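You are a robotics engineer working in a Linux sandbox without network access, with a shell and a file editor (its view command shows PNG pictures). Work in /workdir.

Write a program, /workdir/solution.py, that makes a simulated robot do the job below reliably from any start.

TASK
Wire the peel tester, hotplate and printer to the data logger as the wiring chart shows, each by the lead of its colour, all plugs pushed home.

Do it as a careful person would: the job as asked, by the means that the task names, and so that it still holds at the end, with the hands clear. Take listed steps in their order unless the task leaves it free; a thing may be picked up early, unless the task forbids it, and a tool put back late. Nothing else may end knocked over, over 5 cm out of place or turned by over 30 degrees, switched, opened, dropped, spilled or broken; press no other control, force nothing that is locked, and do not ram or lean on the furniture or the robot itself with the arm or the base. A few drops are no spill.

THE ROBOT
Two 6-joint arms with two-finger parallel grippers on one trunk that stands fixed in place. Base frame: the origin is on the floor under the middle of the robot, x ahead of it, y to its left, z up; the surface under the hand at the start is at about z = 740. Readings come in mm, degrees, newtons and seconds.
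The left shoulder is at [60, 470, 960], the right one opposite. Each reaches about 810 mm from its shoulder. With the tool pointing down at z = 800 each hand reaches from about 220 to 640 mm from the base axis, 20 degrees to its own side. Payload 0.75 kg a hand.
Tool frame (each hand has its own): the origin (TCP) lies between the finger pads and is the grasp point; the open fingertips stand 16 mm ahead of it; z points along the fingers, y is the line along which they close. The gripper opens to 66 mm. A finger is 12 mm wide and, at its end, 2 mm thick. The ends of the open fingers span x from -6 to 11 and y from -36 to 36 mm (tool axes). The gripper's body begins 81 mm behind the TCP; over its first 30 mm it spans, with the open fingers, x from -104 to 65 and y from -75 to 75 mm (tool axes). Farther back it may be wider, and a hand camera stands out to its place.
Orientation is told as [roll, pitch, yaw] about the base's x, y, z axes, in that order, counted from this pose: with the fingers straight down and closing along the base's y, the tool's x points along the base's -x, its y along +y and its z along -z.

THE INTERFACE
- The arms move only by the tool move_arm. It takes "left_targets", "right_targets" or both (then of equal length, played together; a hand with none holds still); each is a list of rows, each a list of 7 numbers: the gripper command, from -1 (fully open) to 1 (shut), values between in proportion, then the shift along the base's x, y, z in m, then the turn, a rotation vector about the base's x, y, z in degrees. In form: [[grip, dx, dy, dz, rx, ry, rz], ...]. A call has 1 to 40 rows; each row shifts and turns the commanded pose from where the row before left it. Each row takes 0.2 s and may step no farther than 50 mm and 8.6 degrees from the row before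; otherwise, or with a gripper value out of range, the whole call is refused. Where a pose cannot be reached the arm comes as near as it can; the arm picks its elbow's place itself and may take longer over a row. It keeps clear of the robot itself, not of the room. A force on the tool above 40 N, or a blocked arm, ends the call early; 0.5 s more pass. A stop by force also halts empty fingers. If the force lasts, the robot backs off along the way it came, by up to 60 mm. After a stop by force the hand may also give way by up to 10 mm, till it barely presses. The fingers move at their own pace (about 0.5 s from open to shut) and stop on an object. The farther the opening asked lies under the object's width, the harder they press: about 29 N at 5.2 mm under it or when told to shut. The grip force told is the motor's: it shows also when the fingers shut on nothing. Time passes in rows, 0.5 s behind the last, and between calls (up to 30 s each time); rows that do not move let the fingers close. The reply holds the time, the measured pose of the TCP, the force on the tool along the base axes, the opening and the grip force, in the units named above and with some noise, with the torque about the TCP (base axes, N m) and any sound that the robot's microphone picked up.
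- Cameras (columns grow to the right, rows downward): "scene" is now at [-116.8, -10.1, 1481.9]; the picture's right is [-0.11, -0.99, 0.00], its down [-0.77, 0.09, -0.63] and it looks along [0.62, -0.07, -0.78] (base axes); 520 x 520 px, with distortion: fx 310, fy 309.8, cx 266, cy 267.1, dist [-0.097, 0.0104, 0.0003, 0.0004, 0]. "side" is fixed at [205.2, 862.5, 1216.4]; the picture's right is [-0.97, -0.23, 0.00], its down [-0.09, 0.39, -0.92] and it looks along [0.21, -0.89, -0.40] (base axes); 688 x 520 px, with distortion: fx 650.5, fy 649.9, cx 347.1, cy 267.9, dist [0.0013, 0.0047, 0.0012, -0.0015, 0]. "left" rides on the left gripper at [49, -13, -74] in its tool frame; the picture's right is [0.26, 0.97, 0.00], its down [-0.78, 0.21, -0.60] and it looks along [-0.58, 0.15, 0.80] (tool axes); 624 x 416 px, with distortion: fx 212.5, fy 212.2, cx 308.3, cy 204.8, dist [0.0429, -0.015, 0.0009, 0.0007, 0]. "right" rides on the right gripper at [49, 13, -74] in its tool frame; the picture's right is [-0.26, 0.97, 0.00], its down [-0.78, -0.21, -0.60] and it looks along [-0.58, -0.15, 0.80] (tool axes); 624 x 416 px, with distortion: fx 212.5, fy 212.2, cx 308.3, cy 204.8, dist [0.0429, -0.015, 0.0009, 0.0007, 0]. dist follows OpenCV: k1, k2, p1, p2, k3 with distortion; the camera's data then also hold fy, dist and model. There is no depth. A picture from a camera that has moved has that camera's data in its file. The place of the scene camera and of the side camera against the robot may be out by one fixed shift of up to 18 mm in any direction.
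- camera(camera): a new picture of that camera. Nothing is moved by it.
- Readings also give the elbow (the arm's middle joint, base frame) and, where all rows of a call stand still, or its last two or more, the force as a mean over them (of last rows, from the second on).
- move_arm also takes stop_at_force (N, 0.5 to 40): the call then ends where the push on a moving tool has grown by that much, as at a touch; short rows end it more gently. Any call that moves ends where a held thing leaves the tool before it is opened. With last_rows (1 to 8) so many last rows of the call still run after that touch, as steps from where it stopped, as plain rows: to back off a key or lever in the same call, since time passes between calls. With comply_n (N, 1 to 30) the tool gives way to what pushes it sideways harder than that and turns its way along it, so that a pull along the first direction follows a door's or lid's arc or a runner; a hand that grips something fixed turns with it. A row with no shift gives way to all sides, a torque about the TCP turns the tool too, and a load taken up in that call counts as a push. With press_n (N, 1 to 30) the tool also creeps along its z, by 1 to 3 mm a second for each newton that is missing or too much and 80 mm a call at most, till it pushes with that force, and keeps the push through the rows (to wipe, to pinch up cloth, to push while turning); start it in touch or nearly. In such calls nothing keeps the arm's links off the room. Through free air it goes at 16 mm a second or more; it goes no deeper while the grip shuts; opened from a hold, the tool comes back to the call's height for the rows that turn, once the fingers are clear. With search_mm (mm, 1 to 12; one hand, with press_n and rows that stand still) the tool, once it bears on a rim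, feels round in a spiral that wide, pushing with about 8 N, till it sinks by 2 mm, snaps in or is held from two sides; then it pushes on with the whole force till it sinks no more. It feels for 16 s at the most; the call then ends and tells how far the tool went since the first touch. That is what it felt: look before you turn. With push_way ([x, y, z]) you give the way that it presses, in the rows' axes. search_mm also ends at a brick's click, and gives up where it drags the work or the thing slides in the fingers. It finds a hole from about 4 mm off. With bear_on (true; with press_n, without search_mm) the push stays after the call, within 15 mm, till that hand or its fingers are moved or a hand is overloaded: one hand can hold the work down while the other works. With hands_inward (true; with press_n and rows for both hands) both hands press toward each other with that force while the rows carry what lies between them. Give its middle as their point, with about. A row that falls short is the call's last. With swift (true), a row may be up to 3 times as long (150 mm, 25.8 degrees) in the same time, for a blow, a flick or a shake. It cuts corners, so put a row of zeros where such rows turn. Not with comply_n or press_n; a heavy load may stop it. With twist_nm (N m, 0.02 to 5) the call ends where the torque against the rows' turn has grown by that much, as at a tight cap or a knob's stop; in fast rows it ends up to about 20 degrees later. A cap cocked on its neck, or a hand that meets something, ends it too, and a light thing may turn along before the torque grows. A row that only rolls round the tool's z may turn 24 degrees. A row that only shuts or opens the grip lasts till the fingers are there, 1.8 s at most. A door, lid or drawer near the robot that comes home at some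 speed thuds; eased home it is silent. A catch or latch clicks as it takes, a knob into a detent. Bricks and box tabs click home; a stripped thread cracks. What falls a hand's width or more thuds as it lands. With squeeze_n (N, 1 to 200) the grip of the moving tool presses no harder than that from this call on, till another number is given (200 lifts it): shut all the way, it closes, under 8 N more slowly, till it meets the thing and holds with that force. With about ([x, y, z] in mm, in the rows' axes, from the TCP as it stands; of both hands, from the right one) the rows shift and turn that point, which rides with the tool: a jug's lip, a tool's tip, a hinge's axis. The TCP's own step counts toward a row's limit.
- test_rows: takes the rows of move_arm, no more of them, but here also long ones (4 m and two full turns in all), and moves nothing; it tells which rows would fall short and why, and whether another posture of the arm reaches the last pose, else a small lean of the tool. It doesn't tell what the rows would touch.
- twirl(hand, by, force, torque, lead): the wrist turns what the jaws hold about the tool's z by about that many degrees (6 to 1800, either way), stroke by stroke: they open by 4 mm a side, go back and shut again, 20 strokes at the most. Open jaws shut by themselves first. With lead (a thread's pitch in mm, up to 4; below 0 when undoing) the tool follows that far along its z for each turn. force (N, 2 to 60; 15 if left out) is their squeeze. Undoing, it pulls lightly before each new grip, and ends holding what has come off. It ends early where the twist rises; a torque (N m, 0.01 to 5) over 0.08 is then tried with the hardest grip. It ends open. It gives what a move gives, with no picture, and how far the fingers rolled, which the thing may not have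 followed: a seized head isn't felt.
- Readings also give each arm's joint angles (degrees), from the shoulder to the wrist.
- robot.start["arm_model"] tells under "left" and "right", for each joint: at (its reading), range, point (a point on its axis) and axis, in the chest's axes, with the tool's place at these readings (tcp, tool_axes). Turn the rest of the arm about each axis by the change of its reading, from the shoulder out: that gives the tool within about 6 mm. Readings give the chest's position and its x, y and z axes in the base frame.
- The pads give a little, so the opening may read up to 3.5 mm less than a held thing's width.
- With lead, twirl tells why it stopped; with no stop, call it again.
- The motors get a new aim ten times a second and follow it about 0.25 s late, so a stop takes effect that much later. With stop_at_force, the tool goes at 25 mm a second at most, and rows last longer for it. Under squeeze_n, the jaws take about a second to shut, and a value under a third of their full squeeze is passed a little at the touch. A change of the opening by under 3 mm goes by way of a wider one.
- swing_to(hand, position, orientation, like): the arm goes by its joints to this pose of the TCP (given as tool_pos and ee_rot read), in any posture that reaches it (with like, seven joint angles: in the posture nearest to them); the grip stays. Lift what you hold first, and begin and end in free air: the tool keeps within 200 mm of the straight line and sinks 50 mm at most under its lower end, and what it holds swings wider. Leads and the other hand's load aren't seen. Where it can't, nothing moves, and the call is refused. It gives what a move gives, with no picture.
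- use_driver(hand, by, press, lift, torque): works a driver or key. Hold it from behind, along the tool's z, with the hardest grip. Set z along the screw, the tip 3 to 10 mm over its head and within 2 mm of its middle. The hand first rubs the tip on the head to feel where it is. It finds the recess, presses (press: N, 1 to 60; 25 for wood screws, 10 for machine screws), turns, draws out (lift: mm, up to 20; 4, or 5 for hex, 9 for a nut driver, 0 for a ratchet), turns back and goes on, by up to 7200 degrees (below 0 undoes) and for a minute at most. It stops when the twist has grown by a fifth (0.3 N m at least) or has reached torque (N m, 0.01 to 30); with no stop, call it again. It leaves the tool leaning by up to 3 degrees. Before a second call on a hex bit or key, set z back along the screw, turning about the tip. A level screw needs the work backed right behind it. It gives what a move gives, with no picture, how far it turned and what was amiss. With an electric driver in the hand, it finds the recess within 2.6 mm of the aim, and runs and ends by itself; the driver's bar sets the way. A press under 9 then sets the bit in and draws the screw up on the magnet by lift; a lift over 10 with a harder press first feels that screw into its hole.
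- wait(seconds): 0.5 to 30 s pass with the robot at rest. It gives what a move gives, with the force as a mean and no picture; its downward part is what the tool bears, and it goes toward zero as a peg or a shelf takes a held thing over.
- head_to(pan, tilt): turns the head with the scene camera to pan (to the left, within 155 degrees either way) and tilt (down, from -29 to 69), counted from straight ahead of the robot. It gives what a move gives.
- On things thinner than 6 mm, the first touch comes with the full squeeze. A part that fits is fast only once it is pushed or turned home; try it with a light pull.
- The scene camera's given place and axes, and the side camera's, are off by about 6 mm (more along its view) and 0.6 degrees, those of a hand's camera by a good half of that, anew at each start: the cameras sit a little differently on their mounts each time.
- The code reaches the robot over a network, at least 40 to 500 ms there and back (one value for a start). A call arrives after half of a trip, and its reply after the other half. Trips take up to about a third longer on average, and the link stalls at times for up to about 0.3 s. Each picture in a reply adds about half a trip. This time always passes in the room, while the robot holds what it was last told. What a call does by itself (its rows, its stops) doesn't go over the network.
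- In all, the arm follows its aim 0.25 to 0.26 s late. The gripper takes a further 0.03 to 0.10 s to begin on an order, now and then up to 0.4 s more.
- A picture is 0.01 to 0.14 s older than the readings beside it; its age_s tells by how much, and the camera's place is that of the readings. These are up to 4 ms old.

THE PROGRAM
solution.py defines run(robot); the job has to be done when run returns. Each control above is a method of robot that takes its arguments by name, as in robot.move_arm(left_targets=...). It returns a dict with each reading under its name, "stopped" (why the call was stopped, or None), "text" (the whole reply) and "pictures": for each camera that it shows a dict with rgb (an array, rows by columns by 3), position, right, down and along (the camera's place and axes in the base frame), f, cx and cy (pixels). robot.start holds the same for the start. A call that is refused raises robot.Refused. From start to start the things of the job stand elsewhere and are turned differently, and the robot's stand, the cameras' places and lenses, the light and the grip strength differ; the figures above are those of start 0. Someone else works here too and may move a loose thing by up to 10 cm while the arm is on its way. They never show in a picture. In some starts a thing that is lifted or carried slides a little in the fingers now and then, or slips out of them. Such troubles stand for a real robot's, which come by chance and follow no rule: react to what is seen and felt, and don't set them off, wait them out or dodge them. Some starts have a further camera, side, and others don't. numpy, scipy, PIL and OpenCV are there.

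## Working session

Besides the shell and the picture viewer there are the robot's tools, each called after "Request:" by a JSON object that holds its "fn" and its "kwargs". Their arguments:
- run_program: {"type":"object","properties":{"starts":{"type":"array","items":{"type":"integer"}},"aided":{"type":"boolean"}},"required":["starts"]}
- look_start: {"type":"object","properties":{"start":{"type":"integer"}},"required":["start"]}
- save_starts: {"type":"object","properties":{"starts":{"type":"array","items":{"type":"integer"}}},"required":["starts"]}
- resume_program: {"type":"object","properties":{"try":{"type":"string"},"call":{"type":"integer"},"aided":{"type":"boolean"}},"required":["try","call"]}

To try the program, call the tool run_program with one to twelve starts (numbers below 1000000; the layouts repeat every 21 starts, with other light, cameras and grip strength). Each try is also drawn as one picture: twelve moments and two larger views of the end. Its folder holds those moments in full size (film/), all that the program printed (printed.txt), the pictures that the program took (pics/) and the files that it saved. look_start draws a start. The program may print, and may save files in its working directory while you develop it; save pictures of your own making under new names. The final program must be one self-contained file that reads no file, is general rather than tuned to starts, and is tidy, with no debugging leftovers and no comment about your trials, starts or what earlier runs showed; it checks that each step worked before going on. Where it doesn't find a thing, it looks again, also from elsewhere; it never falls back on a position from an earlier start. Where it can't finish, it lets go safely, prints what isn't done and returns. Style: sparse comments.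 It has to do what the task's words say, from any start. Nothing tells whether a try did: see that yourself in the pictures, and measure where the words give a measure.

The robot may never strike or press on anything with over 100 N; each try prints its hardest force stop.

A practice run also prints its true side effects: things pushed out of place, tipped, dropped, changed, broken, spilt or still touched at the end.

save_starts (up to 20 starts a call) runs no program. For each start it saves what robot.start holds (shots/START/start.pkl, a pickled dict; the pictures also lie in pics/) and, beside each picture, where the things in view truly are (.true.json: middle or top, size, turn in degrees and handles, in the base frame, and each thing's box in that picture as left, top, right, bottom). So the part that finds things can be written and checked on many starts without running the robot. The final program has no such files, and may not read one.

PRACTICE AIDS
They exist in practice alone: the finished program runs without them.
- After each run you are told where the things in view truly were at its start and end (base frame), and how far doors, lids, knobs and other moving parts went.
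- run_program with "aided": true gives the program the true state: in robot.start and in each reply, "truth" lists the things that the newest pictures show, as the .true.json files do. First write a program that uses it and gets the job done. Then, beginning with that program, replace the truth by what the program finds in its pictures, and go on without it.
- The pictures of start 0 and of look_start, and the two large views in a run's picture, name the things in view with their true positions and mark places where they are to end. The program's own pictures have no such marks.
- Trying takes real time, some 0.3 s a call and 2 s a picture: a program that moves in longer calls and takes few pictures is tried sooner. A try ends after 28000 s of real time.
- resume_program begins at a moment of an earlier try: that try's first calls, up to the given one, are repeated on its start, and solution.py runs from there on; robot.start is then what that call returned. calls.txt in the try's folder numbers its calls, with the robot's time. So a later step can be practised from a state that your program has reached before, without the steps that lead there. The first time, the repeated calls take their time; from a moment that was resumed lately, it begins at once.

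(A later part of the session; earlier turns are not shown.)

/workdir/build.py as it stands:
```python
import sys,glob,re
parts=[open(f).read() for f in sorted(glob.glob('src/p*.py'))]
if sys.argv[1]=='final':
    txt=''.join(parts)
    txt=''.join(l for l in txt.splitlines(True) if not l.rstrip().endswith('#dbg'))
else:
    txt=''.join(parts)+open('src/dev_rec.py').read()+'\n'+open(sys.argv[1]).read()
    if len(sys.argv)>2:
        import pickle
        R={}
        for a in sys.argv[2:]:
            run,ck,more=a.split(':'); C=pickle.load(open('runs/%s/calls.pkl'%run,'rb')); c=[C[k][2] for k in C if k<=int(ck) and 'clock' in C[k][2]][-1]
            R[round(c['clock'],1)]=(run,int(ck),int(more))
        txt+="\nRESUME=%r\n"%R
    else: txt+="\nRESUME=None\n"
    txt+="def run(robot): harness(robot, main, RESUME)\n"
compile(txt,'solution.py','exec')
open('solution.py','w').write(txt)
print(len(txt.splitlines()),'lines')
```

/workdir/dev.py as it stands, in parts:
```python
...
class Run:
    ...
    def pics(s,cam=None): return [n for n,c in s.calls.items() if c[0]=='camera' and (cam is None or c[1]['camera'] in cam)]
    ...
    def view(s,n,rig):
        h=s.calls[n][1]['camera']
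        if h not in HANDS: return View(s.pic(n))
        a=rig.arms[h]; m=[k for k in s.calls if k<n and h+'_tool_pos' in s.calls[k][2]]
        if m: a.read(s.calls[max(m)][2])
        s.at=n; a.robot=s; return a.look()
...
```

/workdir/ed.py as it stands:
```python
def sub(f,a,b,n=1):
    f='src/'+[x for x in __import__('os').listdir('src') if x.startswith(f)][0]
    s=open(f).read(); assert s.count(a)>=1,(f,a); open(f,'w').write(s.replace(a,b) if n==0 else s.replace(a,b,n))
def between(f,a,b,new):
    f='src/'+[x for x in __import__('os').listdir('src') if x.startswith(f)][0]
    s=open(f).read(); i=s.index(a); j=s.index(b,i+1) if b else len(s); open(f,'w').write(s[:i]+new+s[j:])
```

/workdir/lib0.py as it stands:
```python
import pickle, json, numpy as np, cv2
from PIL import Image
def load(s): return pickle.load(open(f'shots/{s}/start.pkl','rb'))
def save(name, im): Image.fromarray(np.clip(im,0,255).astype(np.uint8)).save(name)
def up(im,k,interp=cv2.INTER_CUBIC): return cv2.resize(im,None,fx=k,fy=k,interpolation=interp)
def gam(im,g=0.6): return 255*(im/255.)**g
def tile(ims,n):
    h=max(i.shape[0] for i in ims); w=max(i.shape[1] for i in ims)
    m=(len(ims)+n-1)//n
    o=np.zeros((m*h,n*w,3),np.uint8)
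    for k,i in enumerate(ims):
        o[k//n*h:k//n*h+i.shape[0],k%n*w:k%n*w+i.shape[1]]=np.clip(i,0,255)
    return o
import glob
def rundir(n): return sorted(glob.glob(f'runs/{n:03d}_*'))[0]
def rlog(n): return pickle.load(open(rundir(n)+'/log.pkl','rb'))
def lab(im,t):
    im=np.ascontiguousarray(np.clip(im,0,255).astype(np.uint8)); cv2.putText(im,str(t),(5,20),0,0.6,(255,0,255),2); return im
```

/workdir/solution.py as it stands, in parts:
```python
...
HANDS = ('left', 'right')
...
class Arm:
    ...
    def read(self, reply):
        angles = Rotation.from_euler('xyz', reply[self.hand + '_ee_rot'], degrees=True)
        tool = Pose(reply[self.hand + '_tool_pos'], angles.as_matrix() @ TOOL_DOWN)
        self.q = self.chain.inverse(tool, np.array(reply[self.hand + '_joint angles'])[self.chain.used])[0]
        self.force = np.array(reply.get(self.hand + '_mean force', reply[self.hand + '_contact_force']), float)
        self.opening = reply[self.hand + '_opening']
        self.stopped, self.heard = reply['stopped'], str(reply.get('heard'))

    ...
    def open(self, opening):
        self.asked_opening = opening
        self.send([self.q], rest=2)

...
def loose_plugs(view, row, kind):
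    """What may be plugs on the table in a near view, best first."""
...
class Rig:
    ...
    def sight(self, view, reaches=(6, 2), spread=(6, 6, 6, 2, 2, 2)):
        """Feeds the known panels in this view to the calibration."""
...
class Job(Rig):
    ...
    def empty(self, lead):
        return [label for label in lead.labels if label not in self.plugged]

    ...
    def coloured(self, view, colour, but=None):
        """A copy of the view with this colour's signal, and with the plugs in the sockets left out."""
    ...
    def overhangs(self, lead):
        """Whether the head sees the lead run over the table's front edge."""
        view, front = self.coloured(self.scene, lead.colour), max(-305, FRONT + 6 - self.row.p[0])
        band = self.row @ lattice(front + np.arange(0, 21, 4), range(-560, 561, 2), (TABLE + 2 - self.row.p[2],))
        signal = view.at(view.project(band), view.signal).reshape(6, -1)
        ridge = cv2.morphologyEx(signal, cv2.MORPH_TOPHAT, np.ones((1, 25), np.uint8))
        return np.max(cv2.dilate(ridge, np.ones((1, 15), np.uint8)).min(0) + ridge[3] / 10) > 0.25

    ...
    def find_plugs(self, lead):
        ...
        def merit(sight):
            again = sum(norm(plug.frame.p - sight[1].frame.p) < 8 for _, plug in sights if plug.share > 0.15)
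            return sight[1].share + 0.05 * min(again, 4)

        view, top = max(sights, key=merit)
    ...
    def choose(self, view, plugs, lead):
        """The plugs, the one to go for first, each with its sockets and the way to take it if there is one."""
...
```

```bash
cd /workdir && ./lg 039_start326 | awk -F'[][]' '$2>=118 && $2<=141' | cut -c1-220; ./lg 031_start221 | awk -F'[][]' '$2>=114 && $2<=122' | cut -c1-220; sed -n '/^def loose_plugs/,/^def filling/p' src/p4_plug.py | head -40; python3 q2.py 038 039 | grep "?"
```

```text
[118] order ['blue', 'orange', 'green', 'yellow', 'red']
[118] checkpoint blue ['CH 1', 'TRAVEL']
[121] plugs [ 272. -179. 747.] [([ 279. , -178. , 746.3], [ 12., -8., -86.], 0.78)), ([ 272.9, -148.6, 745.6], [-8., -4., 91.], 0.46))]
[123] plugs [ 272. -123. 747.] [([ 265.3, -177.4, 746.2], [ 4., -2., -93.], 0.76)), ([ 278.7, -177.2, 746.2], [ 9., -8., -87.], 0.75)), ([ 271.5, -136.7, 746.3], [-4., 1., 90.], 0.35))]
[126] plugs [259. 33. 747.] []
[126] way left CH 1 [ 279. -177.96 746.34] [ -6. -29. 2.]
[128] above [ 280.51 -177.13 742.23] [ 8.29 2.45 -0.18] 0.88 0.96
[130] above [ 280.67 -177.03 742.12] [ 6.34 1.43 -0.08] 0.89 1.00
[130] room 152 [0. 0.63] 7 0.50
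[133] drag [11. 9. 7. 8. 10. 12. 14. 14. 13. 11. 10. 11. 12. 13. 14. 15. 16.]
[138] down [-1.26 0.35 -2.47] 20.00 0.40 [ 0.1 -3. 16.1]
[139] pinch 2 1.00 2.60
[140] put down [367.17 -18. 746. ] -45.00 {}
[114] checkpoint blue ['CH 1', 'TRAVEL']
[118] plugs [ 272. -180. 747.] [([ 278.8, -179.7, 746.7], [ 12., -10., -87.], 0.83)), ([ 266.4, -179. , 745.1], [-10., -1., -93.], 0.72)), ([ 270.7, -105.6, 746.8], [-11., -13., 96.], 0.5)), ([ 272. , -141.4, 746.2], [-4
[118] way left CH 1 [ 266.37 -179.04 745.12] [ 0. -29. 0.]
[121] above [ 266.43 -177.99 741.36] [ 0.84 -8.52 0.06] 0.65 0.95
[121] room 896 [0.54 0.15] 0.50 7
[121] way left TRAVEL [ 278.76 -179.71 746.69] [ -6. -29. 2.]
def loose_plugs(view, row, kind):
    """What may be plugs on the table in a near view, best first."""
    plugs = []
    for _, guess in spot_plugs(view, row, 5):
        guess = lying(guess, kind)
        guesses = [guess.nudged([0, 0, 0, 0, 0, a + b]) for a in (0, 180) for b in (-24, -12, 0, 12, 24)]
        guess = match_plug(view, guesses, kind, 15)
        plug = Plug(kind, guess, [10, 10, 2.5, 8, 6, 15]).fitted(view)
        on_table = -315 < (row.inv() @ plug.frame.p)[0] < -5
        if on_table and lead_side(view, plug.frame) > 0.15 and filling(view, plug) > 0.5:
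            # A knot of lead can have a plug's outline, the more so from afar, but it has no bright tip.
            tip = view.at(view.project(plug.frame @ lattice(range(14, 25), range(-4, 5), (-2, 0, 2))), view.shine)
            plug.share += 0.7 * np.clip(np.log(np.percentile(tip, 90) + 0.05), -0.5, 0.3)
            plug.share -= max(0, norm(plug.frame.p - view.pose.p) - 150) / 250
            plugs.append(plug)
    plugs.sort(key=lambda plug: -plug.share)
    return [plug for i, plug in enumerate(plugs) if all(norm(plug.frame.p - other.frame.p) > 11 for other in plugs[:i])]


def lattice(*axes):
    return np.stack(np.meshgrid(*axes, indexing='ij'), -1).reshape(-1, 3).astype(float)


def filling(view, plug):
black ? OUT 1 : 4p 2 2 3p
blue ? CH 1 : 6p 3 3 9p 4 3 3 3
blue ? TRAVEL : 3 5p
green ? NET : 3p 4p 3 4p 4p
orange ? OUT 2 : 2 2
red ? CH 2 : 2 4p 4p
yellow ? CH 3 : 6 3 13p 6p
```

```bash
cd /workdir && cat > edit22.py <<'EOF'
from ed import *
sub('p6',"""            return sight[1].share + 0.05 * min(again, 4)
""","""            together = sum(plug.share > 0.6 for seen, plug in sights if seen is sight[0])
            return sight[1].share + 0.05 * min(again, 4) + 0.1 * (min(together, len(self.empty(lead))) > 1)
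""")
EOF
python3 edit22.py && python3 build.py final && cp solution.py final_v12.py && rm -rf src_v12 && cp -r src src_v12 && cat > /tmp/t.py <<'EOF'
exec(open('/workdir/dev.py').read())
for run,ck,pic,col in (('039_start321',364,367,'blue'),('039_start322',382,385,'yellow'),('039_start324',None,115,'yellow'),('039_start320',440,443,'yellow'),('039_start322',111,114,'red')):
    r=Run(run); ck=ck or max(k for k in r.cks if k<pic); j=r.ck(ck); j.fittings.clear(); lead=[l for l in j.leads if l.colour==col][0]
    pic=min((n for n in r.pics(HANDS) if n>=pic-1)); v=r.view(pic,j)
    ps=[p for p in loose_plugs(j.coloured(v,col),j.row,lead.kind) if p.share>0.55][:2]
    print(run,col,[(p.frame.p[:2].round(),l,w and w.label) for p,l,w in j.choose(v,ps,lead)], j.overhangs(lead))
EOF
python3 /tmp/t.py; python3 - <<'EOF'
import ast,builtins,symtable
src=open('/workdir/solution.py').read()
top=symtable.symtable(src,'s','exec'); names={s.get_name() for s in top.get_symbols() if s.is_assigned() or s.is_imported() or s.is_namespace()}
def walk(t):
    for s in t.get_symbols():
        if s.is_global() and s.is_referenced() and s.get_name() not in names and not hasattr(builtins,s.get_name()): print('undefined',s.get_name(),t.get_name())
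    for c in t.get_children(): walk(c)
walk(top)
import re
for n in set(re.findall(r'def (\w+)',src))|names:
    if len(re.findall(r'\b%s\b'%n,src))<2: print('unused',n)
EOF
```

```text
1862 lines
039_start321 blue [(array([ 261., -263.]), ['CH 1', 'TRAVEL'], None), (array([ 300., -261.]), ['TRAVEL', 'CH 1'], None)] False
039_start322 yellow [(array([283., 472.]), ['CH 3', 'PROBE'], 'CH 3'), (array([320., 463.]), ['PROBE', 'CH 3'], None)] True
039_start324 yellow [(array([382., 243.]), ['CH 3', 'PROBE'], None)] False
039_start320 yellow [(array([238., 431.]), ['CH 3', 'PROBE'], 'CH 3'), (array([278., 428.]), ['PROBE', 'CH 3'], None)] True
039_start322 red [(array([433., 358.]), ['CH 2', 'LOAD'], 'CH 2'), (array([380., 346.]), ['LOAD', 'CH 2'], 'LOAD')] False
unused __matmul__
```

Request:
{"fn": "run_program", "kwargs": {"starts": [357,358,362,363,364,366,368,370,372,374,376,377]}}

```text
start 357: the program ran to its end; ended at 1132 s after 756 calls; force stops 0; side effects: none; picture: runs/044_start357/film.png
truly, at the start (base frame, mm): red lead middle [424.0, 189.0, 743.0]; red plug middle [358.0, 323.0, 746.0], turned 11.0 degrees; red plug middle [391.0, 336.0, 746.0], turned 24.0 degrees; blue lead middle [258.0, -213.0, 742.0]; blue plug middle [267.0, -365.0, 746.0], turned -169.0 degrees; blue plug middle [307.0, -357.0, 746.0], turned -169.0 degrees; black lead middle [431.0, 202.0, 745.0]; black plug middle [435.0, 355.0, 746.0], turned -6.0 degrees; black plug middle [476.0, 341.0, 746.0], turned -4.0 degrees; yellow lead middle [316.0, 112.0, 742.0]; yellow plug middle [265.0, 255.0, 746.0], turned 12.0 degrees; yellow plug middle [304.0, 263.0, 746.0], turned 12.0 degrees; orange lead middle [486.0, -189.0, 742.0]; orange plug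 middle [457.0, -335.0, 746.0], turned 176.0 degrees; orange plug middle [497.0, -338.0, 746.0], turned 176.0 degrees; green lead middle [418.0, -77.0, 742.0]
truly, at the end (base frame, mm): red lead middle [400.0, 198.0, 757.0]; red plug middle [523.0, 330.0, 776.0], turned -90.0 degrees; red plug middle [523.0, 63.0, 776.0], turned -90.0 degrees; blue lead middle [416.0, 145.0, 756.0]; blue plug middle [523.0, 105.0, 776.0], turned 90.0 degrees; blue plug middle [523.0, 270.0, 776.0], turned 90.0 degrees; black lead middle [394.0, 100.0, 757.0]; black plug middle [521.0, 210.0, 776.0], turned -90.0 degrees; black plug middle [521.0, -21.0, 776.0], turned -90.0 degrees; yellow lead middle [423.0, -108.0, 762.0]; yellow plug middle [523.0, 21.0, 776.0], turned -89.0 degrees; yellow plug middle [523.0, -198.0, 776.0], turned -91.0 degrees; orange lead middle [472.0, -252.0, 767.0]; orange plug middle [521.0, -262.0, 776.0], turned -90.0 degrees; orange plug middle [521.0, -63.0, 776.0], turned -90.0 degrees; green lead middle [413.0, -236.0, 753.0]
Setback with the black lead: no black plug lies there now.
All plugs are home.

start 358: the program ran to its end; ended at 1134 s after 696 calls; force stops 0; side effects: none; picture: runs/044_start358/film.png
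truly, at the start (base frame, mm): red lead middle [470.0, 255.0, 744.0]; red plug middle [444.0, 401.0, 746.0], turned 3.0 degrees; red plug middle [484.0, 404.0, 746.0], turned 3.0 degrees; blue lead middle [286.0, -138.0, 742.0]; blue plug middle [273.0, -289.0, 746.0], turned -177.0 degrees; blue plug middle [313.0, -287.0, 746.0], turned -177.0 degrees; black lead middle [398.0, 169.0, 743.0]; black plug middle [457.0, 306.0, 746.0], turned -29.0 degrees; black plug middle [492.0, 285.0, 746.0], turned -28.0 degrees; yellow lead middle [369.0, 207.0, 744.0]; yellow plug middle [339.0, 355.0, 746.0], turned 4.0 degrees; yellow plug middle [378.0, 359.0, 746.0], turned 4.0 degrees; orange lead middle [484.0, -212.0, 742.0]; orange plug middle [460.0, -354.0, 746.0], turned 167.0 degrees; orange plug middle [499.0, -363.0, 746.0], turned 167.0 degrees; green lead middle [350.0, -131.0, 742.0]
truly, at the end (base frame, mm): red lead middle [433.0, 143.0, 760.0]; red plug middle [523.0, 330.0, 776.0], turned -90.0 degrees; red plug middle [523.0, 63.0, 776.0], turned -90.0 degrees; blue lead middle [419.0, 203.0, 763.0]; blue plug middle [523.0, 105.0, 776.0], turned -90.0 degrees; blue plug middle [523.0, 270.0, 776.0], turned 161.0 degrees; black lead middle [422.0, 82.0, 755.0]; black plug middle [520.0, -20.0, 775.0], turned -93.0 degrees; black plug middle [521.0, 210.0, 776.0], turned -90.0 degrees; yellow lead middle [429.0, -59.0, 759.0]; yellow plug middle [523.0, 21.0, 776.0], turned -90.0 degrees; yellow plug middle [523.0, -198.0, 776.0], turned -91.0 degrees; orange lead middle [391.0, -168.0, 754.0]; orange plug middle [521.0, -262.0, 776.0], turned -90.0 degrees; orange plug middle [521.0, -63.0, 776.0], turned -90.0 degrees; green lead middle [390.0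, -239.0, 756.0]
All plugs are home.

start 362: the program ran to its end; ended at 1189 s after 750 calls; force stops 0; side effects: none; picture: runs/044_start362/film.png
truly, at the start (base frame, mm): red lead middle [332.0, 238.0, 742.0]; red plug middle [325.0, 390.0, 746.0], turned -5.0 degrees; red plug middle [365.0, 386.0, 746.0], turned -5.0 degrees; blue lead middle [297.0, -247.0, 742.0]; blue plug middle [363.0, -384.0, 746.0], turned -147.0 degrees; blue plug middle [396.0, -362.0, 746.0], turned -147.0 degrees; black lead middle [410.0, 172.0, 743.0]; black plug middle [408.0, 336.0, 746.0], turned -11.0 degrees; black plug middle [446.0, 297.0, 746.0], turned 12.0 degrees; yellow lead middle [244.0, 279.0, 742.0]; yellow plug middle [235.0, 431.0, 746.0], turned -4.0 degrees; yellow plug middle [275.0, 428.0, 746.0], turned -4.0 degrees; orange lead middle [401.0, -8.0, 743.0]; orange plug middle [376.0, -155.0, 746.0], turned 179.0 degrees; orange plug middle [416.0, -156.0, 746.0], turned 179.0 degrees; green lead middle [352.0, -138.0, 742.0]
truly, at the end (base frame, mm): red lead middle [360.0, 246.0, 755.0]; red plug middle [473.0, 113.0, 776.0], turned -90.0 degrees; red plug middle [473.0, 380.0, 776.0], turned -90.0 degrees; blue lead middle [329.0, 237.0, 755.0]; blue plug middle [473.0, 155.0, 776.0], turned -90.0 degrees; blue plug middle [473.0, 320.0, 776.0], turned -90.0 degrees; black lead middle [382.0, 106.0, 763.0]; black plug middle [471.0, 29.0, 776.0], turned -90.0 degrees; black plug middle [471.0, 260.0, 776.0], turned -89.0 degrees; yellow lead middle [349.0, -34.0, 772.0]; yellow plug middle [473.0, 71.0, 776.0], turned -89.0 degrees; yellow plug middle [473.0, -148.0, 776.0], turned 89.0 degrees; orange lead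 middle [376.0, -57.0, 772.0]; orange plug middle [471.0, -212.0, 776.0], turned -90.0 degrees; orange plug middle [471.0, -13.0, 776.0], turned -91.0 degrees; green lead middle [346.0, -204.0, 759.0]
Setback with the blue lead: something is in the way of the fingers.
All plugs are home.

start 363: the program ran to its end; ended at 1071 s after 731 calls; force stops 0; side effects: none; picture: runs/044_start363/film.png
truly, at the start (base frame, mm): red lead middle [253.0, 80.0, 743.0]; red plug middle [258.0, 232.0, 746.0], turned -10.0 degrees; red plug middle [298.0, 225.0, 746.0], turned -10.0 degrees; blue lead middle [270.0, -115.0, 742.0]; blue plug middle [258.0, -267.0, 746.0], turned -177.0 degrees; blue plug middle [298.0, -265.0, 746.0], turned -177.0 degrees; black lead middle [417.0, 72.0, 745.0]; black plug middle [426.0, 219.0, 747.0], turned -14.0 degrees; black plug middle [469.0, 213.0, 746.0], turned -12.0 degrees; yellow lead middle [379.0, 180.0, 743.0]; yellow plug middle [312.0, 306.0, 746.0], turned 7.0 degrees; yellow plug middle [345.0, 335.0, 746.0], turned 23.0 degrees; orange lead middle [466.0, -77.0, 742.0]; orange plug middle [430.0, -219.0, 746.0], turned 166.0 degrees; orange plug middle [469.0, -228.0, 746.0], turned 166.0 degrees; green lead middle [380.0, -139.0, 743.0]
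truly, at the end (base frame, mm): red lead middle [391.0, 196.0, 754.0]; red plug middle [523.0, 330.0, 776.0], turned -90.0 degrees; red plug middle [523.0, 63.0, 776.0], turned -90.0 degrees; blue lead middle [389.0, 184.0, 756.0]; blue plug middle [523.0, 270.0, 776.0], turned -90.0 degrees; blue plug middle [523.0, 105.0, 776.0], turned -90.0 degrees; black lead middle [435.0, 50.0, 760.0]; black plug middle [521.0, 210.0, 776.0], turned -90.0 degrees; black plug middle [521.0, -21.0, 776.0], turned -90.0 degrees; yellow lead middle [430.0, -63.0, 756.0]; yellow plug middle [523.0, 21.0, 776.0], turned -90.0 degrees; yellow plug middle [523.0, -198.0, 776.0], turned -91.0 degrees; orange lead middle [402.0, -174.0, 753.0]; orange plug middle [521.0, -262.0, 776.0], turned -91.0 degrees; orange plug middle [521.0, -63.0, 776.0], turned -90.0 degrees; green lead middle [390.0, -239.0, 756.0]
All plugs are home.

start 364: the program ran to its end; ended at 1122 s after 721 calls; force stops 0; side effects: none; picture: runs/044_start364/film.png
truly, at the start (base frame, mm): red lead middle [466.0, 322.0, 745.0]; red plug middle [390.0, 449.0, 746.0], turned 26.0 degrees; red plug middle [426.0, 467.0, 746.0], turned 26.0 degrees; blue lead middle [301.0, 26.0, 742.0]; blue plug middle [304.0, -125.0, 746.0], turned -171.0 degrees; blue plug middle [344.0, -119.0, 746.0], turned -171.0 degrees; black lead middle [423.0, 166.0, 742.0]; black plug middle [432.0, 315.0, 746.0], turned -11.0 degrees; black plug middle [471.0, 308.0, 746.0], turned -11.0 degrees; yellow lead middle [270.0, 324.0, 742.0]; yellow plug middle [286.0, 475.0, 746.0], turned -14.0 degrees; yellow plug middle [325.0, 465.0, 746.0], turned -14.0 degrees; orange lead middle [480.0,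 -107.0, 742.0]; orange plug middle [454.0, -248.0, 746.0], turned 166.0 degrees; orange plug middle [493.0, -258.0, 746.0], turned 166.0 degrees; green lead middle [374.0, -99.0, 742.0]
truly, at the end (base frame, mm): red lead middle [389.0, 297.0, 755.0]; red plug middle [523.0, 430.0, 776.0], turned -90.0 degrees; red plug middle [523.0, 163.0, 776.0], turned -90.0 degrees; blue lead middle [378.0, 290.0, 757.0]; blue plug middle [523.0, 205.0, 776.0], turned -90.0 degrees; blue plug middle [523.0, 370.0, 776.0], turned -90.0 degrees; black lead middle [389.0, 189.0, 753.0]; black plug middle [521.0, 310.0, 776.0], turned -90.0 degrees; black plug middle [521.0, 79.0, 776.0], turned -90.0 degrees; yellow lead middle [403.0, 5.0, 771.0]; yellow plug middle [523.0, 121.0, 776.0], turned -89.0 degrees; yellow plug middle [523.0, -98.0, 776.0], turned 90.0 degrees; orange lead middle [412.0, -44.0, 755.0]; orange plug middle [521.0, -162.0, 776.0], turned -90.0 degrees; orange plug middle [521.0, 37.0, 776.0], turned -88.0 degrees; green lead middle [447.0, -101.0, 754.0]
Setback with the orange lead: something is in the way of the fingers.
All plugs are home.

start 366: the program ran to its end; ended at 2100 s after 1329 calls; force stops 0; side effects: none; picture: runs/044_start366/film.png
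truly, at the start (base frame, mm): red lead middle [411.0, 267.0, 746.0]; red plug middle [441.0, 412.0, 746.0], turned -20.0 degrees; red plug middle [479.0, 399.0, 746.0], turned -20.0 degrees; blue lead middle [383.0, -93.0, 743.0]; blue plug middle [298.0, -212.0, 746.0], turned 148.0 degrees; blue plug middle [327.0, -239.0, 746.0], turned 155.0 degrees; black lead middle [462.0, 164.0, 742.0]; black plug middle [459.0, 314.0, 746.0], turned -6.0 degrees; black plug middle [499.0, 309.0, 746.0], turned -6.0 degrees; yellow lead middle [377.0, 96.0, 744.0]; yellow plug middle [340.0, 244.0, 746.0], turned 3.0 degrees; yellow plug middle [380.0, 246.0, 746.0], turned 4.0 degrees; orange lead middle [499.0, -172.0, 753.0]; orange plug middle [451.0, -313.0, 746.0], turned 133.0 degrees; orange plug middle [491.0, -319.0, 746.0], turned 177.0 degrees; green lead middle [449.0, -243.0, 742.0]
truly, at the end (base frame, mm): red lead middle [416.0, 172.0, 755.0]; red plug middle [523.0, 330.0, 776.0], turned 90.0 degrees; red plug middle [523.0, 63.0, 776.0], turned 91.0 degrees; blue lead middle [451.0, 97.0, 761.0]; blue plug middle [523.0, 270.0, 776.0], turned 90.0 degrees; blue plug middle [523.0, 105.0, 776.0], turned 90.0 degrees; black lead middle [448.0, 57.0, 762.0]; black plug middle [521.0, 210.0, 776.0], turned 90.0 degrees; black plug middle [521.0, -20.0, 776.0], turned -92.0 degrees; yellow lead middle [465.0, -88.0, 764.0]; yellow plug middle [523.0, 21.0, 776.0], turned -91.0 degrees; yellow plug middle [523.0, -198.0, 776.0], turned -80.0 degrees; orange lead middle [451.0, -195.0, 762.0]; orange plug middle [521.0, -262.0, 776.0], turned -91.0 degrees; orange plug middle [521.0, -63.0, 776.0], turned -94.0 degrees; green lead middle [426.0, -230.0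, 764.0]
Setback with the blue lead: the left arm did not get there.
Setback with the blue lead: no blue plug lies there now.
Setback with the blue lead: no blue plug lies there now.
Setback with the blue lead: the blue plug did not go into TRAVEL.
All plugs are home.

start 368: the program ran to its end; ended at 1367 s after 903 calls; force stops 0; side effects: none; picture: runs/044_start368/film.png
truly, at the start (base frame, mm): red lead middle [355.0, 191.0, 742.0]; red plug middle [353.0, 342.0, 746.0], turned -7.0 degrees; red plug middle [393.0, 338.0, 746.0], turned -7.0 degrees; blue lead middle [275.0, -31.0, 743.0]; blue plug middle [259.0, -181.0, 746.0], turned 176.0 degrees; blue plug middle [273.0, -182.0, 746.0], turned 180.0 degrees; black lead middle [394.0, 69.0, 742.0]; black plug middle [438.0, 212.0, 746.0], turned -25.0 degrees; black plug middle [474.0, 195.0, 746.0], turned -25.0 degrees; yellow lead middle [272.0, 126.0, 743.0]; yellow plug middle [254.0, 277.0, 746.0], turned -1.0 degrees; yellow plug middle [294.0, 276.0, 746.0], turned -1.0 degrees; orange lead middle [377.0, -185.0, 743.0]; orange plug middle [438.0, -321.0, 747.0], turned -154.0 degrees; orange plug middle [490.0, -286.0, 747.0], turned -136.0 degrees; green lead middle [449.0, -238.0, 742.0]
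truly, at the end (base frame, mm): red lead middle [409.0, 194.0, 758.0]; red plug middle [523.0, 63.0, 776.0], turned -89.0 degrees; red plug middle [523.0, 330.0, 776.0], turned -90.0 degrees; blue lead middle [424.0, 112.0, 762.0]; blue plug middle [523.0, 105.0, 776.0], turned -90.0 degrees; blue plug middle [523.0, 270.0, 776.0], turned -90.0 degrees; black lead middle [387.0, 92.0, 751.0]; black plug middle [521.0, 210.0, 776.0], turned -90.0 degrees; black plug middle [520.0, -20.0, 775.0], turned -94.0 degrees; yellow lead middle [401.0, -89.0, 756.0]; yellow plug middle [523.0, -198.0, 776.0], turned -91.0 degrees; yellow plug middle [523.0, 21.0, 776.0], turned -89.0 degrees; orange lead middle [388.0, -159.0, 750.0]; orange plug middle [521.0, -262.0, 775.0], turned -90.0 degrees; orange plug middle [521.0, -63.0, 776.0], turned -90.0 degrees; green lead middle [391.0, -240.0, 754.0]
Setback with the blue lead: the blue plug did not go into CH 1.
Setback with the orange lead: the fingers did not get the orange lead alone.
Setback with the orange lead: something is in the way of the fingers.
Setback with the orange lead: the fingers did not get the orange lead alone.
Setback with the yellow lead: the left arm did not get there.
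All plugs are home.

start 370: the program ran to its end; ended at 1853 s after 1099 calls; force stops 1, the hardest at 40 N; side effects: none; picture: runs/044_start370/film.png
truly, at the start (base frame, mm): red lead middle [368.0, 115.0, 743.0]; red plug middle [352.0, 267.0, 746.0], turned -2.0 degrees; red plug middle [395.0, 263.0, 746.0], turned -5.0 degrees; blue lead middle [343.0, -207.0, 742.0]; blue plug middle [267.0, -349.0, 746.0], turned 156.0 degrees; blue plug middle [309.0, -345.0, 746.0], turned 152.0 degrees; black lead middle [493.0, 157.0, 742.0]; black plug middle [461.0, 303.0, 746.0], turned 5.0 degrees; black plug middle [501.0, 307.0, 746.0], turned 5.0 degrees; yellow lead middle [341.0, 225.0, 742.0]; yellow plug middle [377.0, 374.0, 746.0], turned -17.0 degrees; yellow plug middle [413.0, 356.0, 746.0], turned -17.0 degrees; orange lead middle [505.0, -228.0, 742.0]; orange plug middle [460.0, -358.0, 746.0], turned 149.0 degrees; orange plug middle [494.0, -379.0, 746.0], turned 149.0 degrees; green lead middle [396.0, -144.0, 744.0]
truly, at the end (base frame, mm): red lead middle [390.0, 194.0, 755.0]; red plug middle [523.0, 330.0, 776.0], turned -90.0 degrees; red plug middle [523.0, 63.0, 776.0], turned -90.0 degrees; blue lead middle [451.0, 194.0, 759.0]; blue plug middle [523.0, 105.0, 776.0], turned 89.0 degrees; blue plug middle [523.0, 270.0, 776.0], turned -90.0 degrees; black lead middle [468.0, 49.0, 759.0]; black plug middle [521.0, 210.0, 776.0], turned -89.0 degrees; black plug middle [521.0, -20.0, 776.0], turned -93.0 degrees; yellow lead middle [393.0, -72.0, 756.0]; yellow plug middle [523.0, 21.0, 776.0], turned -90.0 degrees; yellow plug middle [523.0, -198.0, 776.0], turned -91.0 degrees; orange lead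 middle [444.0, -122.0, 755.0]; orange plug middle [521.0, -63.0, 776.0], turned -90.0 degrees; orange plug middle [521.0, -262.0, 776.0], turned -91.0 degrees; green lead middle [408.0, -239.0, 755.0]
Setback with the blue lead: the left arm was stopped: stopped in row 3 (left hand): the force on the tool passed its limit at 40.
All plugs are home.

start 372: the program ran to its end; ended at 1202 s after 783 calls; force stops 0; side effects: none; picture: runs/044_start372/film.png
truly, at the start (base frame, mm): red lead middle [417.0, 273.0, 742.0]; red plug middle [387.0, 421.0, 746.0], turned 7.0 degrees; red plug middle [427.0, 425.0, 746.0], turned 5.0 degrees; blue lead middle [272.0, -59.0, 742.0]; blue plug middle [274.0, -211.0, 746.0], turned -172.0 degrees; blue plug middle [313.0, -205.0, 746.0], turned -172.0 degrees; black lead middle [492.0, 150.0, 742.0]; black plug middle [451.0, 294.0, 746.0], turned 14.0 degrees; black plug middle [488.0, 299.0, 746.0], turned 9.0 degrees; yellow lead middle [317.0, 219.0, 742.0]; yellow plug middle [266.0, 361.0, 746.0], turned 12.0 degrees; yellow plug middle [305.0, 370.0, 746.0], turned 12.0 degrees; orange lead middle [481.0, 5.0, 745.0]; orange plug middle [437.0, -133.0, 746.0], turned 163.0 degrees; orange plug middle [475.0, -144.0, 746.0], turned 163.0 degrees; green lead middle [429.0, -130.0, 742.0]
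truly, at the end (base frame, mm): red lead middle [414.0, 235.0, 758.0]; red plug middle [523.0, 380.0, 776.0], turned -90.0 degrees; red plug middle [523.0, 113.0, 776.0], turned -90.0 degrees; blue lead middle [427.0, 196.0, 757.0]; blue plug middle [523.0, 155.0, 776.0], turned -90.0 degrees; blue plug middle [523.0, 320.0, 776.0], turned -90.0 degrees; black lead middle [463.0, 76.0, 755.0]; black plug middle [521.0, 28.0, 776.0], turned -89.0 degrees; black plug middle [521.0, 260.0, 776.0], turned -90.0 degrees; yellow lead middle [444.0, -60.0, 759.0]; yellow plug middle [523.0, 71.0, 776.0], turned -90.0 degrees; yellow plug middle [523.0, -148.0, 776.0], turned -64.0 degrees; orange lead middle [431.0, -43.0, 755.0]; orange plug middle [521.0, -212.0, 776.0], turned -91.0 degrees; orange plug middle [521.0, -13.0, 776.0], turned -91.0 degrees; green lead middle [394.0, -194.0, 752.0]
Setback with the black lead: something is in the way of the fingers.
Setback with the orange lead: the right arm cannot go there.
All plugs are home.

start 374: the program ran to its end; ended at 2663 s after 1488 calls; force stops 0; side effects: none; picture: runs/044_start374/film.png
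truly, at the start (base frame, mm): red lead middle [351.0, 217.0, 743.0]; red plug middle [388.0, 362.0, 746.0], turned -21.0 degrees; red plug middle [425.0, 347.0, 746.0], turned -21.0 degrees; blue lead middle [313.0, -273.0, 742.0]; blue plug middle [298.0, -424.0, 746.0], turned -178.0 degrees; blue plug middle [338.0, -423.0, 746.0], turned -178.0 degrees; black lead middle [355.0, 90.0, 742.0]; black plug middle [388.0, 236.0, 746.0], turned -21.0 degrees; black plug middle [426.0, 221.0, 746.0], turned -21.0 degrees; yellow lead middle [240.0, 77.0, 742.0]; yellow plug middle [206.0, 225.0, 746.0], turned 5.0 degrees; yellow plug middle [246.0, 229.0, 746.0], turned 5.0 degrees; orange lead middle [397.0, -108.0, 742.0]; orange plug middle [364.0, -254.0, 747.0], turned 175.0 degrees; orange plug middle [404.0, -257.0, 746.0], turned 175.0 degrees; green lead middle [369.0, -277.0, 745.0]
truly, at the end (base frame, mm): red lead middle [373.0, 201.0, 767.0]; red plug middle [473.0, 330.0, 776.0], turned -90.0 degrees; red plug middle [473.0, 63.0, 776.0], turned -90.0 degrees; blue lead middle [356.0, 201.0, 770.0]; blue plug middle [473.0, 105.0, 776.0], turned -90.0 degrees; blue plug middle [473.0, 270.0, 776.0], turned -90.0 degrees; black lead middle [384.0, 151.0, 767.0]; black plug middle [471.0, 210.0, 776.0], turned -90.0 degrees; black plug middle [471.0, -21.0, 776.0], turned -89.0 degrees; yellow lead middle [376.0, -97.0, 759.0]; yellow plug middle [473.0, 21.0, 776.0], turned -89.0 degrees; yellow plug middle [473.0, -198.0, 776.0], turned -90.0 degrees; orange lead middle [341.0, -158.0, 753.0]; orange plug middle [471.0, -262.0, 776.0], turned -90.0 degrees; orange plug middle [471.0, -63.0, 776.0], turned -90.0 degrees; green lead middle [352.0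, -259.0, 757.0]
Setback with the yellow lead: the right arm was stopped: stopped in row 3 (right hand): the held thing left the tool; the commande.
Setback with the yellow lead: something is in the way of the fingers.
Setback with the yellow lead: the fingers are 0.0 mm apart, not on a plug.
Setback with the blue lead: something is in the way of the fingers.
Setback with the black lead: the black lead is out of reach.
Setback with the black lead: the black lead is out of reach.
Setback with the black lead: the black lead is out of reach.
Setback with the black lead: the black lead is out of reach.
Setback with the black lead: no black plug lies there now.
Setback with the black lead: no black plug lies there now.
All plugs are home.

start 376: the program ran to its end; ended at 1069 s after 720 calls; force stops 0; side effects: none; picture: runs/044_start376/film.png
truly, at the start (base frame, mm): red lead middle [424.0, 200.0, 742.0]; red plug middle [372.0, 330.0, 746.0], turned 33.0 degrees; red plug middle [406.0, 352.0, 746.0], turned 33.0 degrees; blue lead middle [271.0, -193.0, 742.0]; blue plug middle [277.0, -345.0, 746.0], turned -170.0 degrees; blue plug middle [316.0, -338.0, 746.0], turned -170.0 degrees; black lead middle [487.0, 230.0, 742.0]; black plug middle [468.0, 375.0, 746.0], turned 7.0 degrees; black plug middle [508.0, 380.0, 746.0], turned 7.0 degrees; yellow lead middle [316.0, 106.0, 742.0]; yellow plug middle [285.0, 254.0, 746.0], turned 4.0 degrees; yellow plug middle [325.0, 257.0, 746.0], turned 4.0 degrees; orange lead middle [494.0, -179.0, 742.0]; orange plug middle [459.0, -319.0, 746.0], turned 163.0 degrees; orange plug middle [497.0, -331.0, 746.0], turned 163.0 degrees; green lead middle [407.0, -88.0, 742.0]
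truly, at the end (base frame, mm): red lead middle [401.0, 205.0, 761.0]; red plug middle [523.0, 330.0, 776.0], turned -90.0 degrees; red plug middle [523.0, 63.0, 776.0], turned -89.0 degrees; blue lead middle [422.0, 139.0, 762.0]; blue plug middle [523.0, 105.0, 776.0], turned -162.0 degrees; blue plug middle [523.0, 270.0, 776.0], turned 91.0 degrees; black lead middle [438.0, 130.0, 767.0]; black plug middle [521.0, 210.0, 776.0], turned -89.0 degrees; black plug middle [520.0, -20.0, 776.0], turned -92.0 degrees; yellow lead middle [420.0, -101.0, 756.0]; yellow plug middle [523.0, 21.0, 776.0], turned -90.0 degrees; yellow plug middle [523.0, -198.0, 776.0], turned -91.0 degrees; orange lead middle [420.0, -143.0, 754.0]; orange plug middle [521.0, -63.0, 776.0], turned -90.0 degrees; orange plug middle [521.0, -262.0, 776.0], turned -91.0 degrees; green lead middle [391.0, -240.0, 755.0]
All plugs are home.

start 377: the program ran to its end; ended at 1263 s after 773 calls; force stops 0; side effects: none; picture: runs/044_start377/film.png
truly, at the start (base frame, mm): red lead middle [491.0, 319.0, 743.0]; red plug middle [455.0, 461.0, 746.0], turned 14.0 degrees; red plug middle [494.0, 471.0, 746.0], turned 14.0 degrees; blue lead middle [354.0, -17.0, 742.0]; blue plug middle [274.0, -146.0, 746.0], turned 156.0 degrees; blue plug middle [311.0, -163.0, 746.0], turned 156.0 degrees; black lead middle [393.0, 218.0, 742.0]; black plug middle [439.0, 360.0, 746.0], turned -26.0 degrees; black plug middle [475.0, 343.0, 746.0], turned -26.0 degrees; yellow lead middle [267.0, 248.0, 742.0]; yellow plug middle [255.0, 399.0, 746.0], turned -3.0 degrees; yellow plug middle [295.0, 397.0, 746.0], turned -3.0 degrees; orange lead middle [476.0, -40.0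, 742.0]; orange plug middle [457.0, -183.0, 746.0], turned 169.0 degrees; orange plug middle [496.0, -190.0, 746.0], turned 169.0 degrees; green lead middle [341.0, -141.0, 746.0]
truly, at the end (base frame, mm): red lead middle [410.0, 273.0, 753.0]; red plug middle [523.0, 430.0, 776.0], turned -90.0 degrees; red plug middle [523.0, 163.0, 776.0], turned -90.0 degrees; blue lead middle [459.0, 216.0, 770.0]; blue plug middle [523.0, 205.0, 776.0], turned -89.0 degrees; blue plug middle [523.0, 369.0, 776.0], turned -81.0 degrees; black lead middle [438.0, 212.0, 757.0]; black plug middle [521.0, 310.0, 776.0], turned -90.0 degrees; black plug middle [521.0, 79.0, 775.0], turned -91.0 degrees; yellow lead middle [467.0, 71.0, 769.0]; yellow plug middle [523.0, 121.0, 776.0], turned -90.0 degrees; yellow plug middle [523.0, -98.0, 776.0], turned -90.0 degrees; orange lead middle [386.0, -72.0, 754.0]; orange plug middle [521.0, -162.0, 776.0], turned -91.0 degrees; orange plug middle [521.0, 36.0, 776.0], turned -88.0 degrees; green lead middle [467.0, -55.0, 772.0]
All plugs are home.
```

```bash
cd /workdir && cat gs.py && python3 gs.py 044; for d in runs/044_*; do python3 - "$d" <<'EOF'
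import sys
print(sys.argv[1], sum(1 for l in open(sys.argv[1]+'/calls.txt')))
EOF
done | head -1; ls runs/044_start374 | head; head -c 600 runs/044_start374/calls.txt
```

```text
import sys,glob,os
from PIL import Image,ImageDraw
run=sys.argv[1]
ds=sorted(glob.glob(f'runs/{run}_start*'))
tiles=[]
for d in ds:
    ps=sorted(glob.glob(d+'/pics/*.png'),key=lambda p:int(os.path.basename(p).split('_')[0]))
    for k in ({"295":(-11,-8),"302":(-13,-10)}.get(d[-3:],(-12,-9))):
        im=Image.open(ps[k]).convert('RGB').crop((232,55,392,165)).resize((320,220),Image.LANCZOS)
        ImageDraw.Draw(im).text((3,3),d.split('start')[1]+' '+os.path.basename(ps[k]),fill=(255,0,255))
        tiles.append(im)
W=6
S=Image.new('RGB',(320*W,220*((len(tiles)+W-1)//W)))
for i,t in enumerate(tiles): S.paste(t,(320*(i%W),220*(i//W)))
S.save('/tmp/gs.png')
runs/044_start357 756
calls.txt
film
film.png
pics
printed.txt
solution.py
1 3.3 s move_arm
2 5.3 s move_arm
3 5.4 s camera
4 9.9 s move_arm
5 10.0 s camera
6 13.6 s move_arm
7 13.7 s camera
8 16.2 s move_arm
9 16.3 s camera
10 19.7 s move_arm
11 19.8 s camera
12 23.3 s move_arm
13 23.4 s camera
14 25.7 s move_arm
15 25.8 s camera
16 27.6 s move_arm
17 27.7 s camera
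18 30.2 s move_arm
19 30.3 s camera
20 36.4 s move_arm
21 36.5 s camera
22 39.3 s move_arm
23 43.7 s move_arm
24 43.8 s camera
25 47.1 s move_arm
26 47.2 s camera
27 49.7 s move_arm
28 49.8 s camera
29 53.4 s move_arm
30 53.5 s camera
31 57.3 s move_arm
32 57.3 s camera
33 59.4 s move_arm
34 59.4 s cameraException ignored on flushing sys.stdout:
BrokenPipeError: [Errno 32] Broken pipe
Exception ignored on flushing sys.stdout:
BrokenPipeError: [Errno 32] Broken pipe
Exception ignored on flushing sys.stdout:
BrokenPipeError: [Errno 32] Broken pipe
Exception ignored on flushing sys.stdout:
BrokenPipeError: [Errno 32] Broken pipe
Exception ignored on flushing sys.stdout:
BrokenPipeError: [Errno 32] Broken pipe
Exception ignored on flushing sys.stdout:
BrokenPipeError: [Errno 32] Broken pipe
Exception ignored on flushing sys.stdout:
BrokenPipeError: [Errno 32] Broken pipe
Exception ignored on flushing sys.stdout:
BrokenPipeError: [Errno 32] Broken pipe
Exception ignored on flushing sys.stdout:
BrokenPipeError: [Errno 32] Broken pipe
Exception ignored on flushing sys.stdout:
BrokenPipeError: [Errno 32] Broken pipe
Exception ignored on flushing sys.stdout:
BrokenPipeError: [Errno 32] Broken pipe
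```

View /tmp/gs.png

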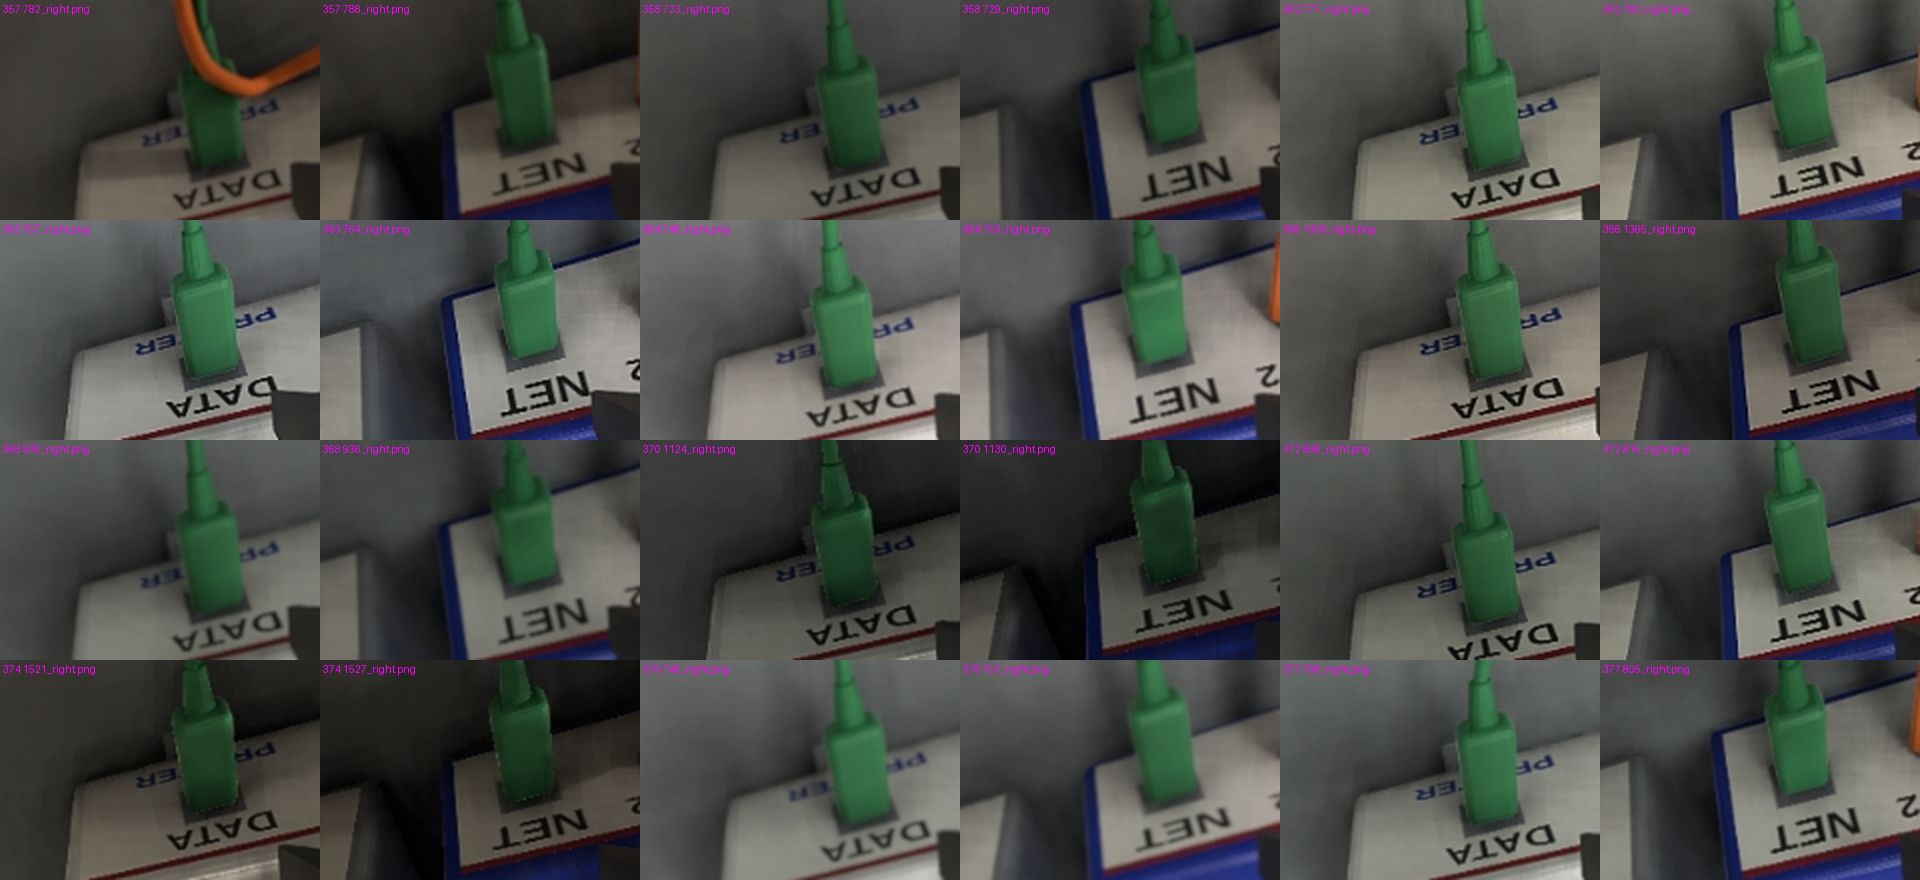

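```bash
cd /workdir && cmp solution.py final_v12.py && head -16 solution.py && grep -n "#" solution.py | grep -v "# ----" | cut -c1-150; grep -n "open(\|pickle\|print(\|truth" solution.py | grep -v "arm.open\|def open"
```

```text
"""Wires the peel tester, hotplate and printer to the data logger. Units: mm and degrees."""
import collections
import contextlib
import copy
import functools
import itertools

import cv2
import numpy as np
from scipy.optimize import linear_sum_assignment
from scipy.spatial.transform import Rotation

HANDS = ('left', 'right')
SIDE = {'left': 1, 'right': -1}
TABLE, FRONT = 740., 222.  # the table's height and its front edge
UP = np.array([0., 0., 1.])
15:TABLE, FRONT = 740., 222.  # the table's height and its front edge
172:# Stroke font, 28 units high: advance width and polylines of each letter.
199:# A panel's frame: origin in its middle at socket height, x into it, z up; u = -y runs to the right.
200:# Plate width, foot of the red stripe, height of the labels, the name's place and size, and
201:# for each socket its label, place, kind and letter size.
363:# Friction lets each joint rest this far behind its command, in degrees.
365:STIFFNESS = np.array([5., 5.2, 5.2, 1.5, 2.7, 1.5])  # N m per degree
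367:# Convex parts of a finger in the tool's axes: x, y inside and outside of the shut finger, z.
374:# Boxes, as spans in x, y and z: the walls and the robot's trunk in base axes, the gripper's body in the tool's axes,
375:# the instruments in their panels' axes.
632:# A plug's frame: origin in the middle of its body, x toward its tip. Half sizes of the body and of the tip.
635:# A twist in its lead can stand a square plug on one edge, so that the fingers get it across the corners.
638:# Span of hues and usual saturation.
856:            # A knot of lead can have a plug's outline, the more so from afar, but it has no bright tip.
896:# A row of the chart holds a device's socket, a bar in the lead's colour and, this far right, the logger's socket.
1124:# Places, outward and up from a socket's middle, where a plug's tip is set down in turn to sweep inward for the hole.
1126:GAPS = (1.5, 1.8, 2.2, 2.2)  # how far a plug may seem to stand out at each round of checking
1127:# Bends of the lead and rolls with which a flat plug that stands on edge is laid down in turn.
1129:PATIENCE = 8  # attempts at a lead's second plug before the lead is laid out anew
1134:# How to take a plug: by which arm, with which pose of the tool in the plug's frame, and to which socket if any.
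1200:        view.doubt = 1.33 if colour == 'black' else 1.  # shadows blur a black outline
1289:            # The wrist gives under the push, which brings the hand nearer to the instrument.
1346:            # Laid down by its inner plug, a loose lead near the table's edge slides over it.
1453:            # A lead that lies beside the plug is caught too, unless the fingertips pass over it.
1528:            # The lead may draw the plug aside once it is let go.
1549:            # Where the lead arches, the second view shows none at the place on the table.
1632:                # Once the arm has relaxed, a plug that jammed halfway is no longer pressed sideways.
1668:            # A twist in its lead stands a flat plug on edge. It is tipped either way, with the lead in another curve.
1769:                # A black plug's shadow hides a small gap.
1836:                # Work on one lead tugs at the plugs of the others.
1729:                print('Setback with the %s lead: %.100s.' % (lead.colour, trouble))
1859:        print('Stopped early: %s.' % trouble)
1862:    print('Not done: no plug is home in %s.' % ', '.join(missing) if missing else 'All plugs are home.')
```

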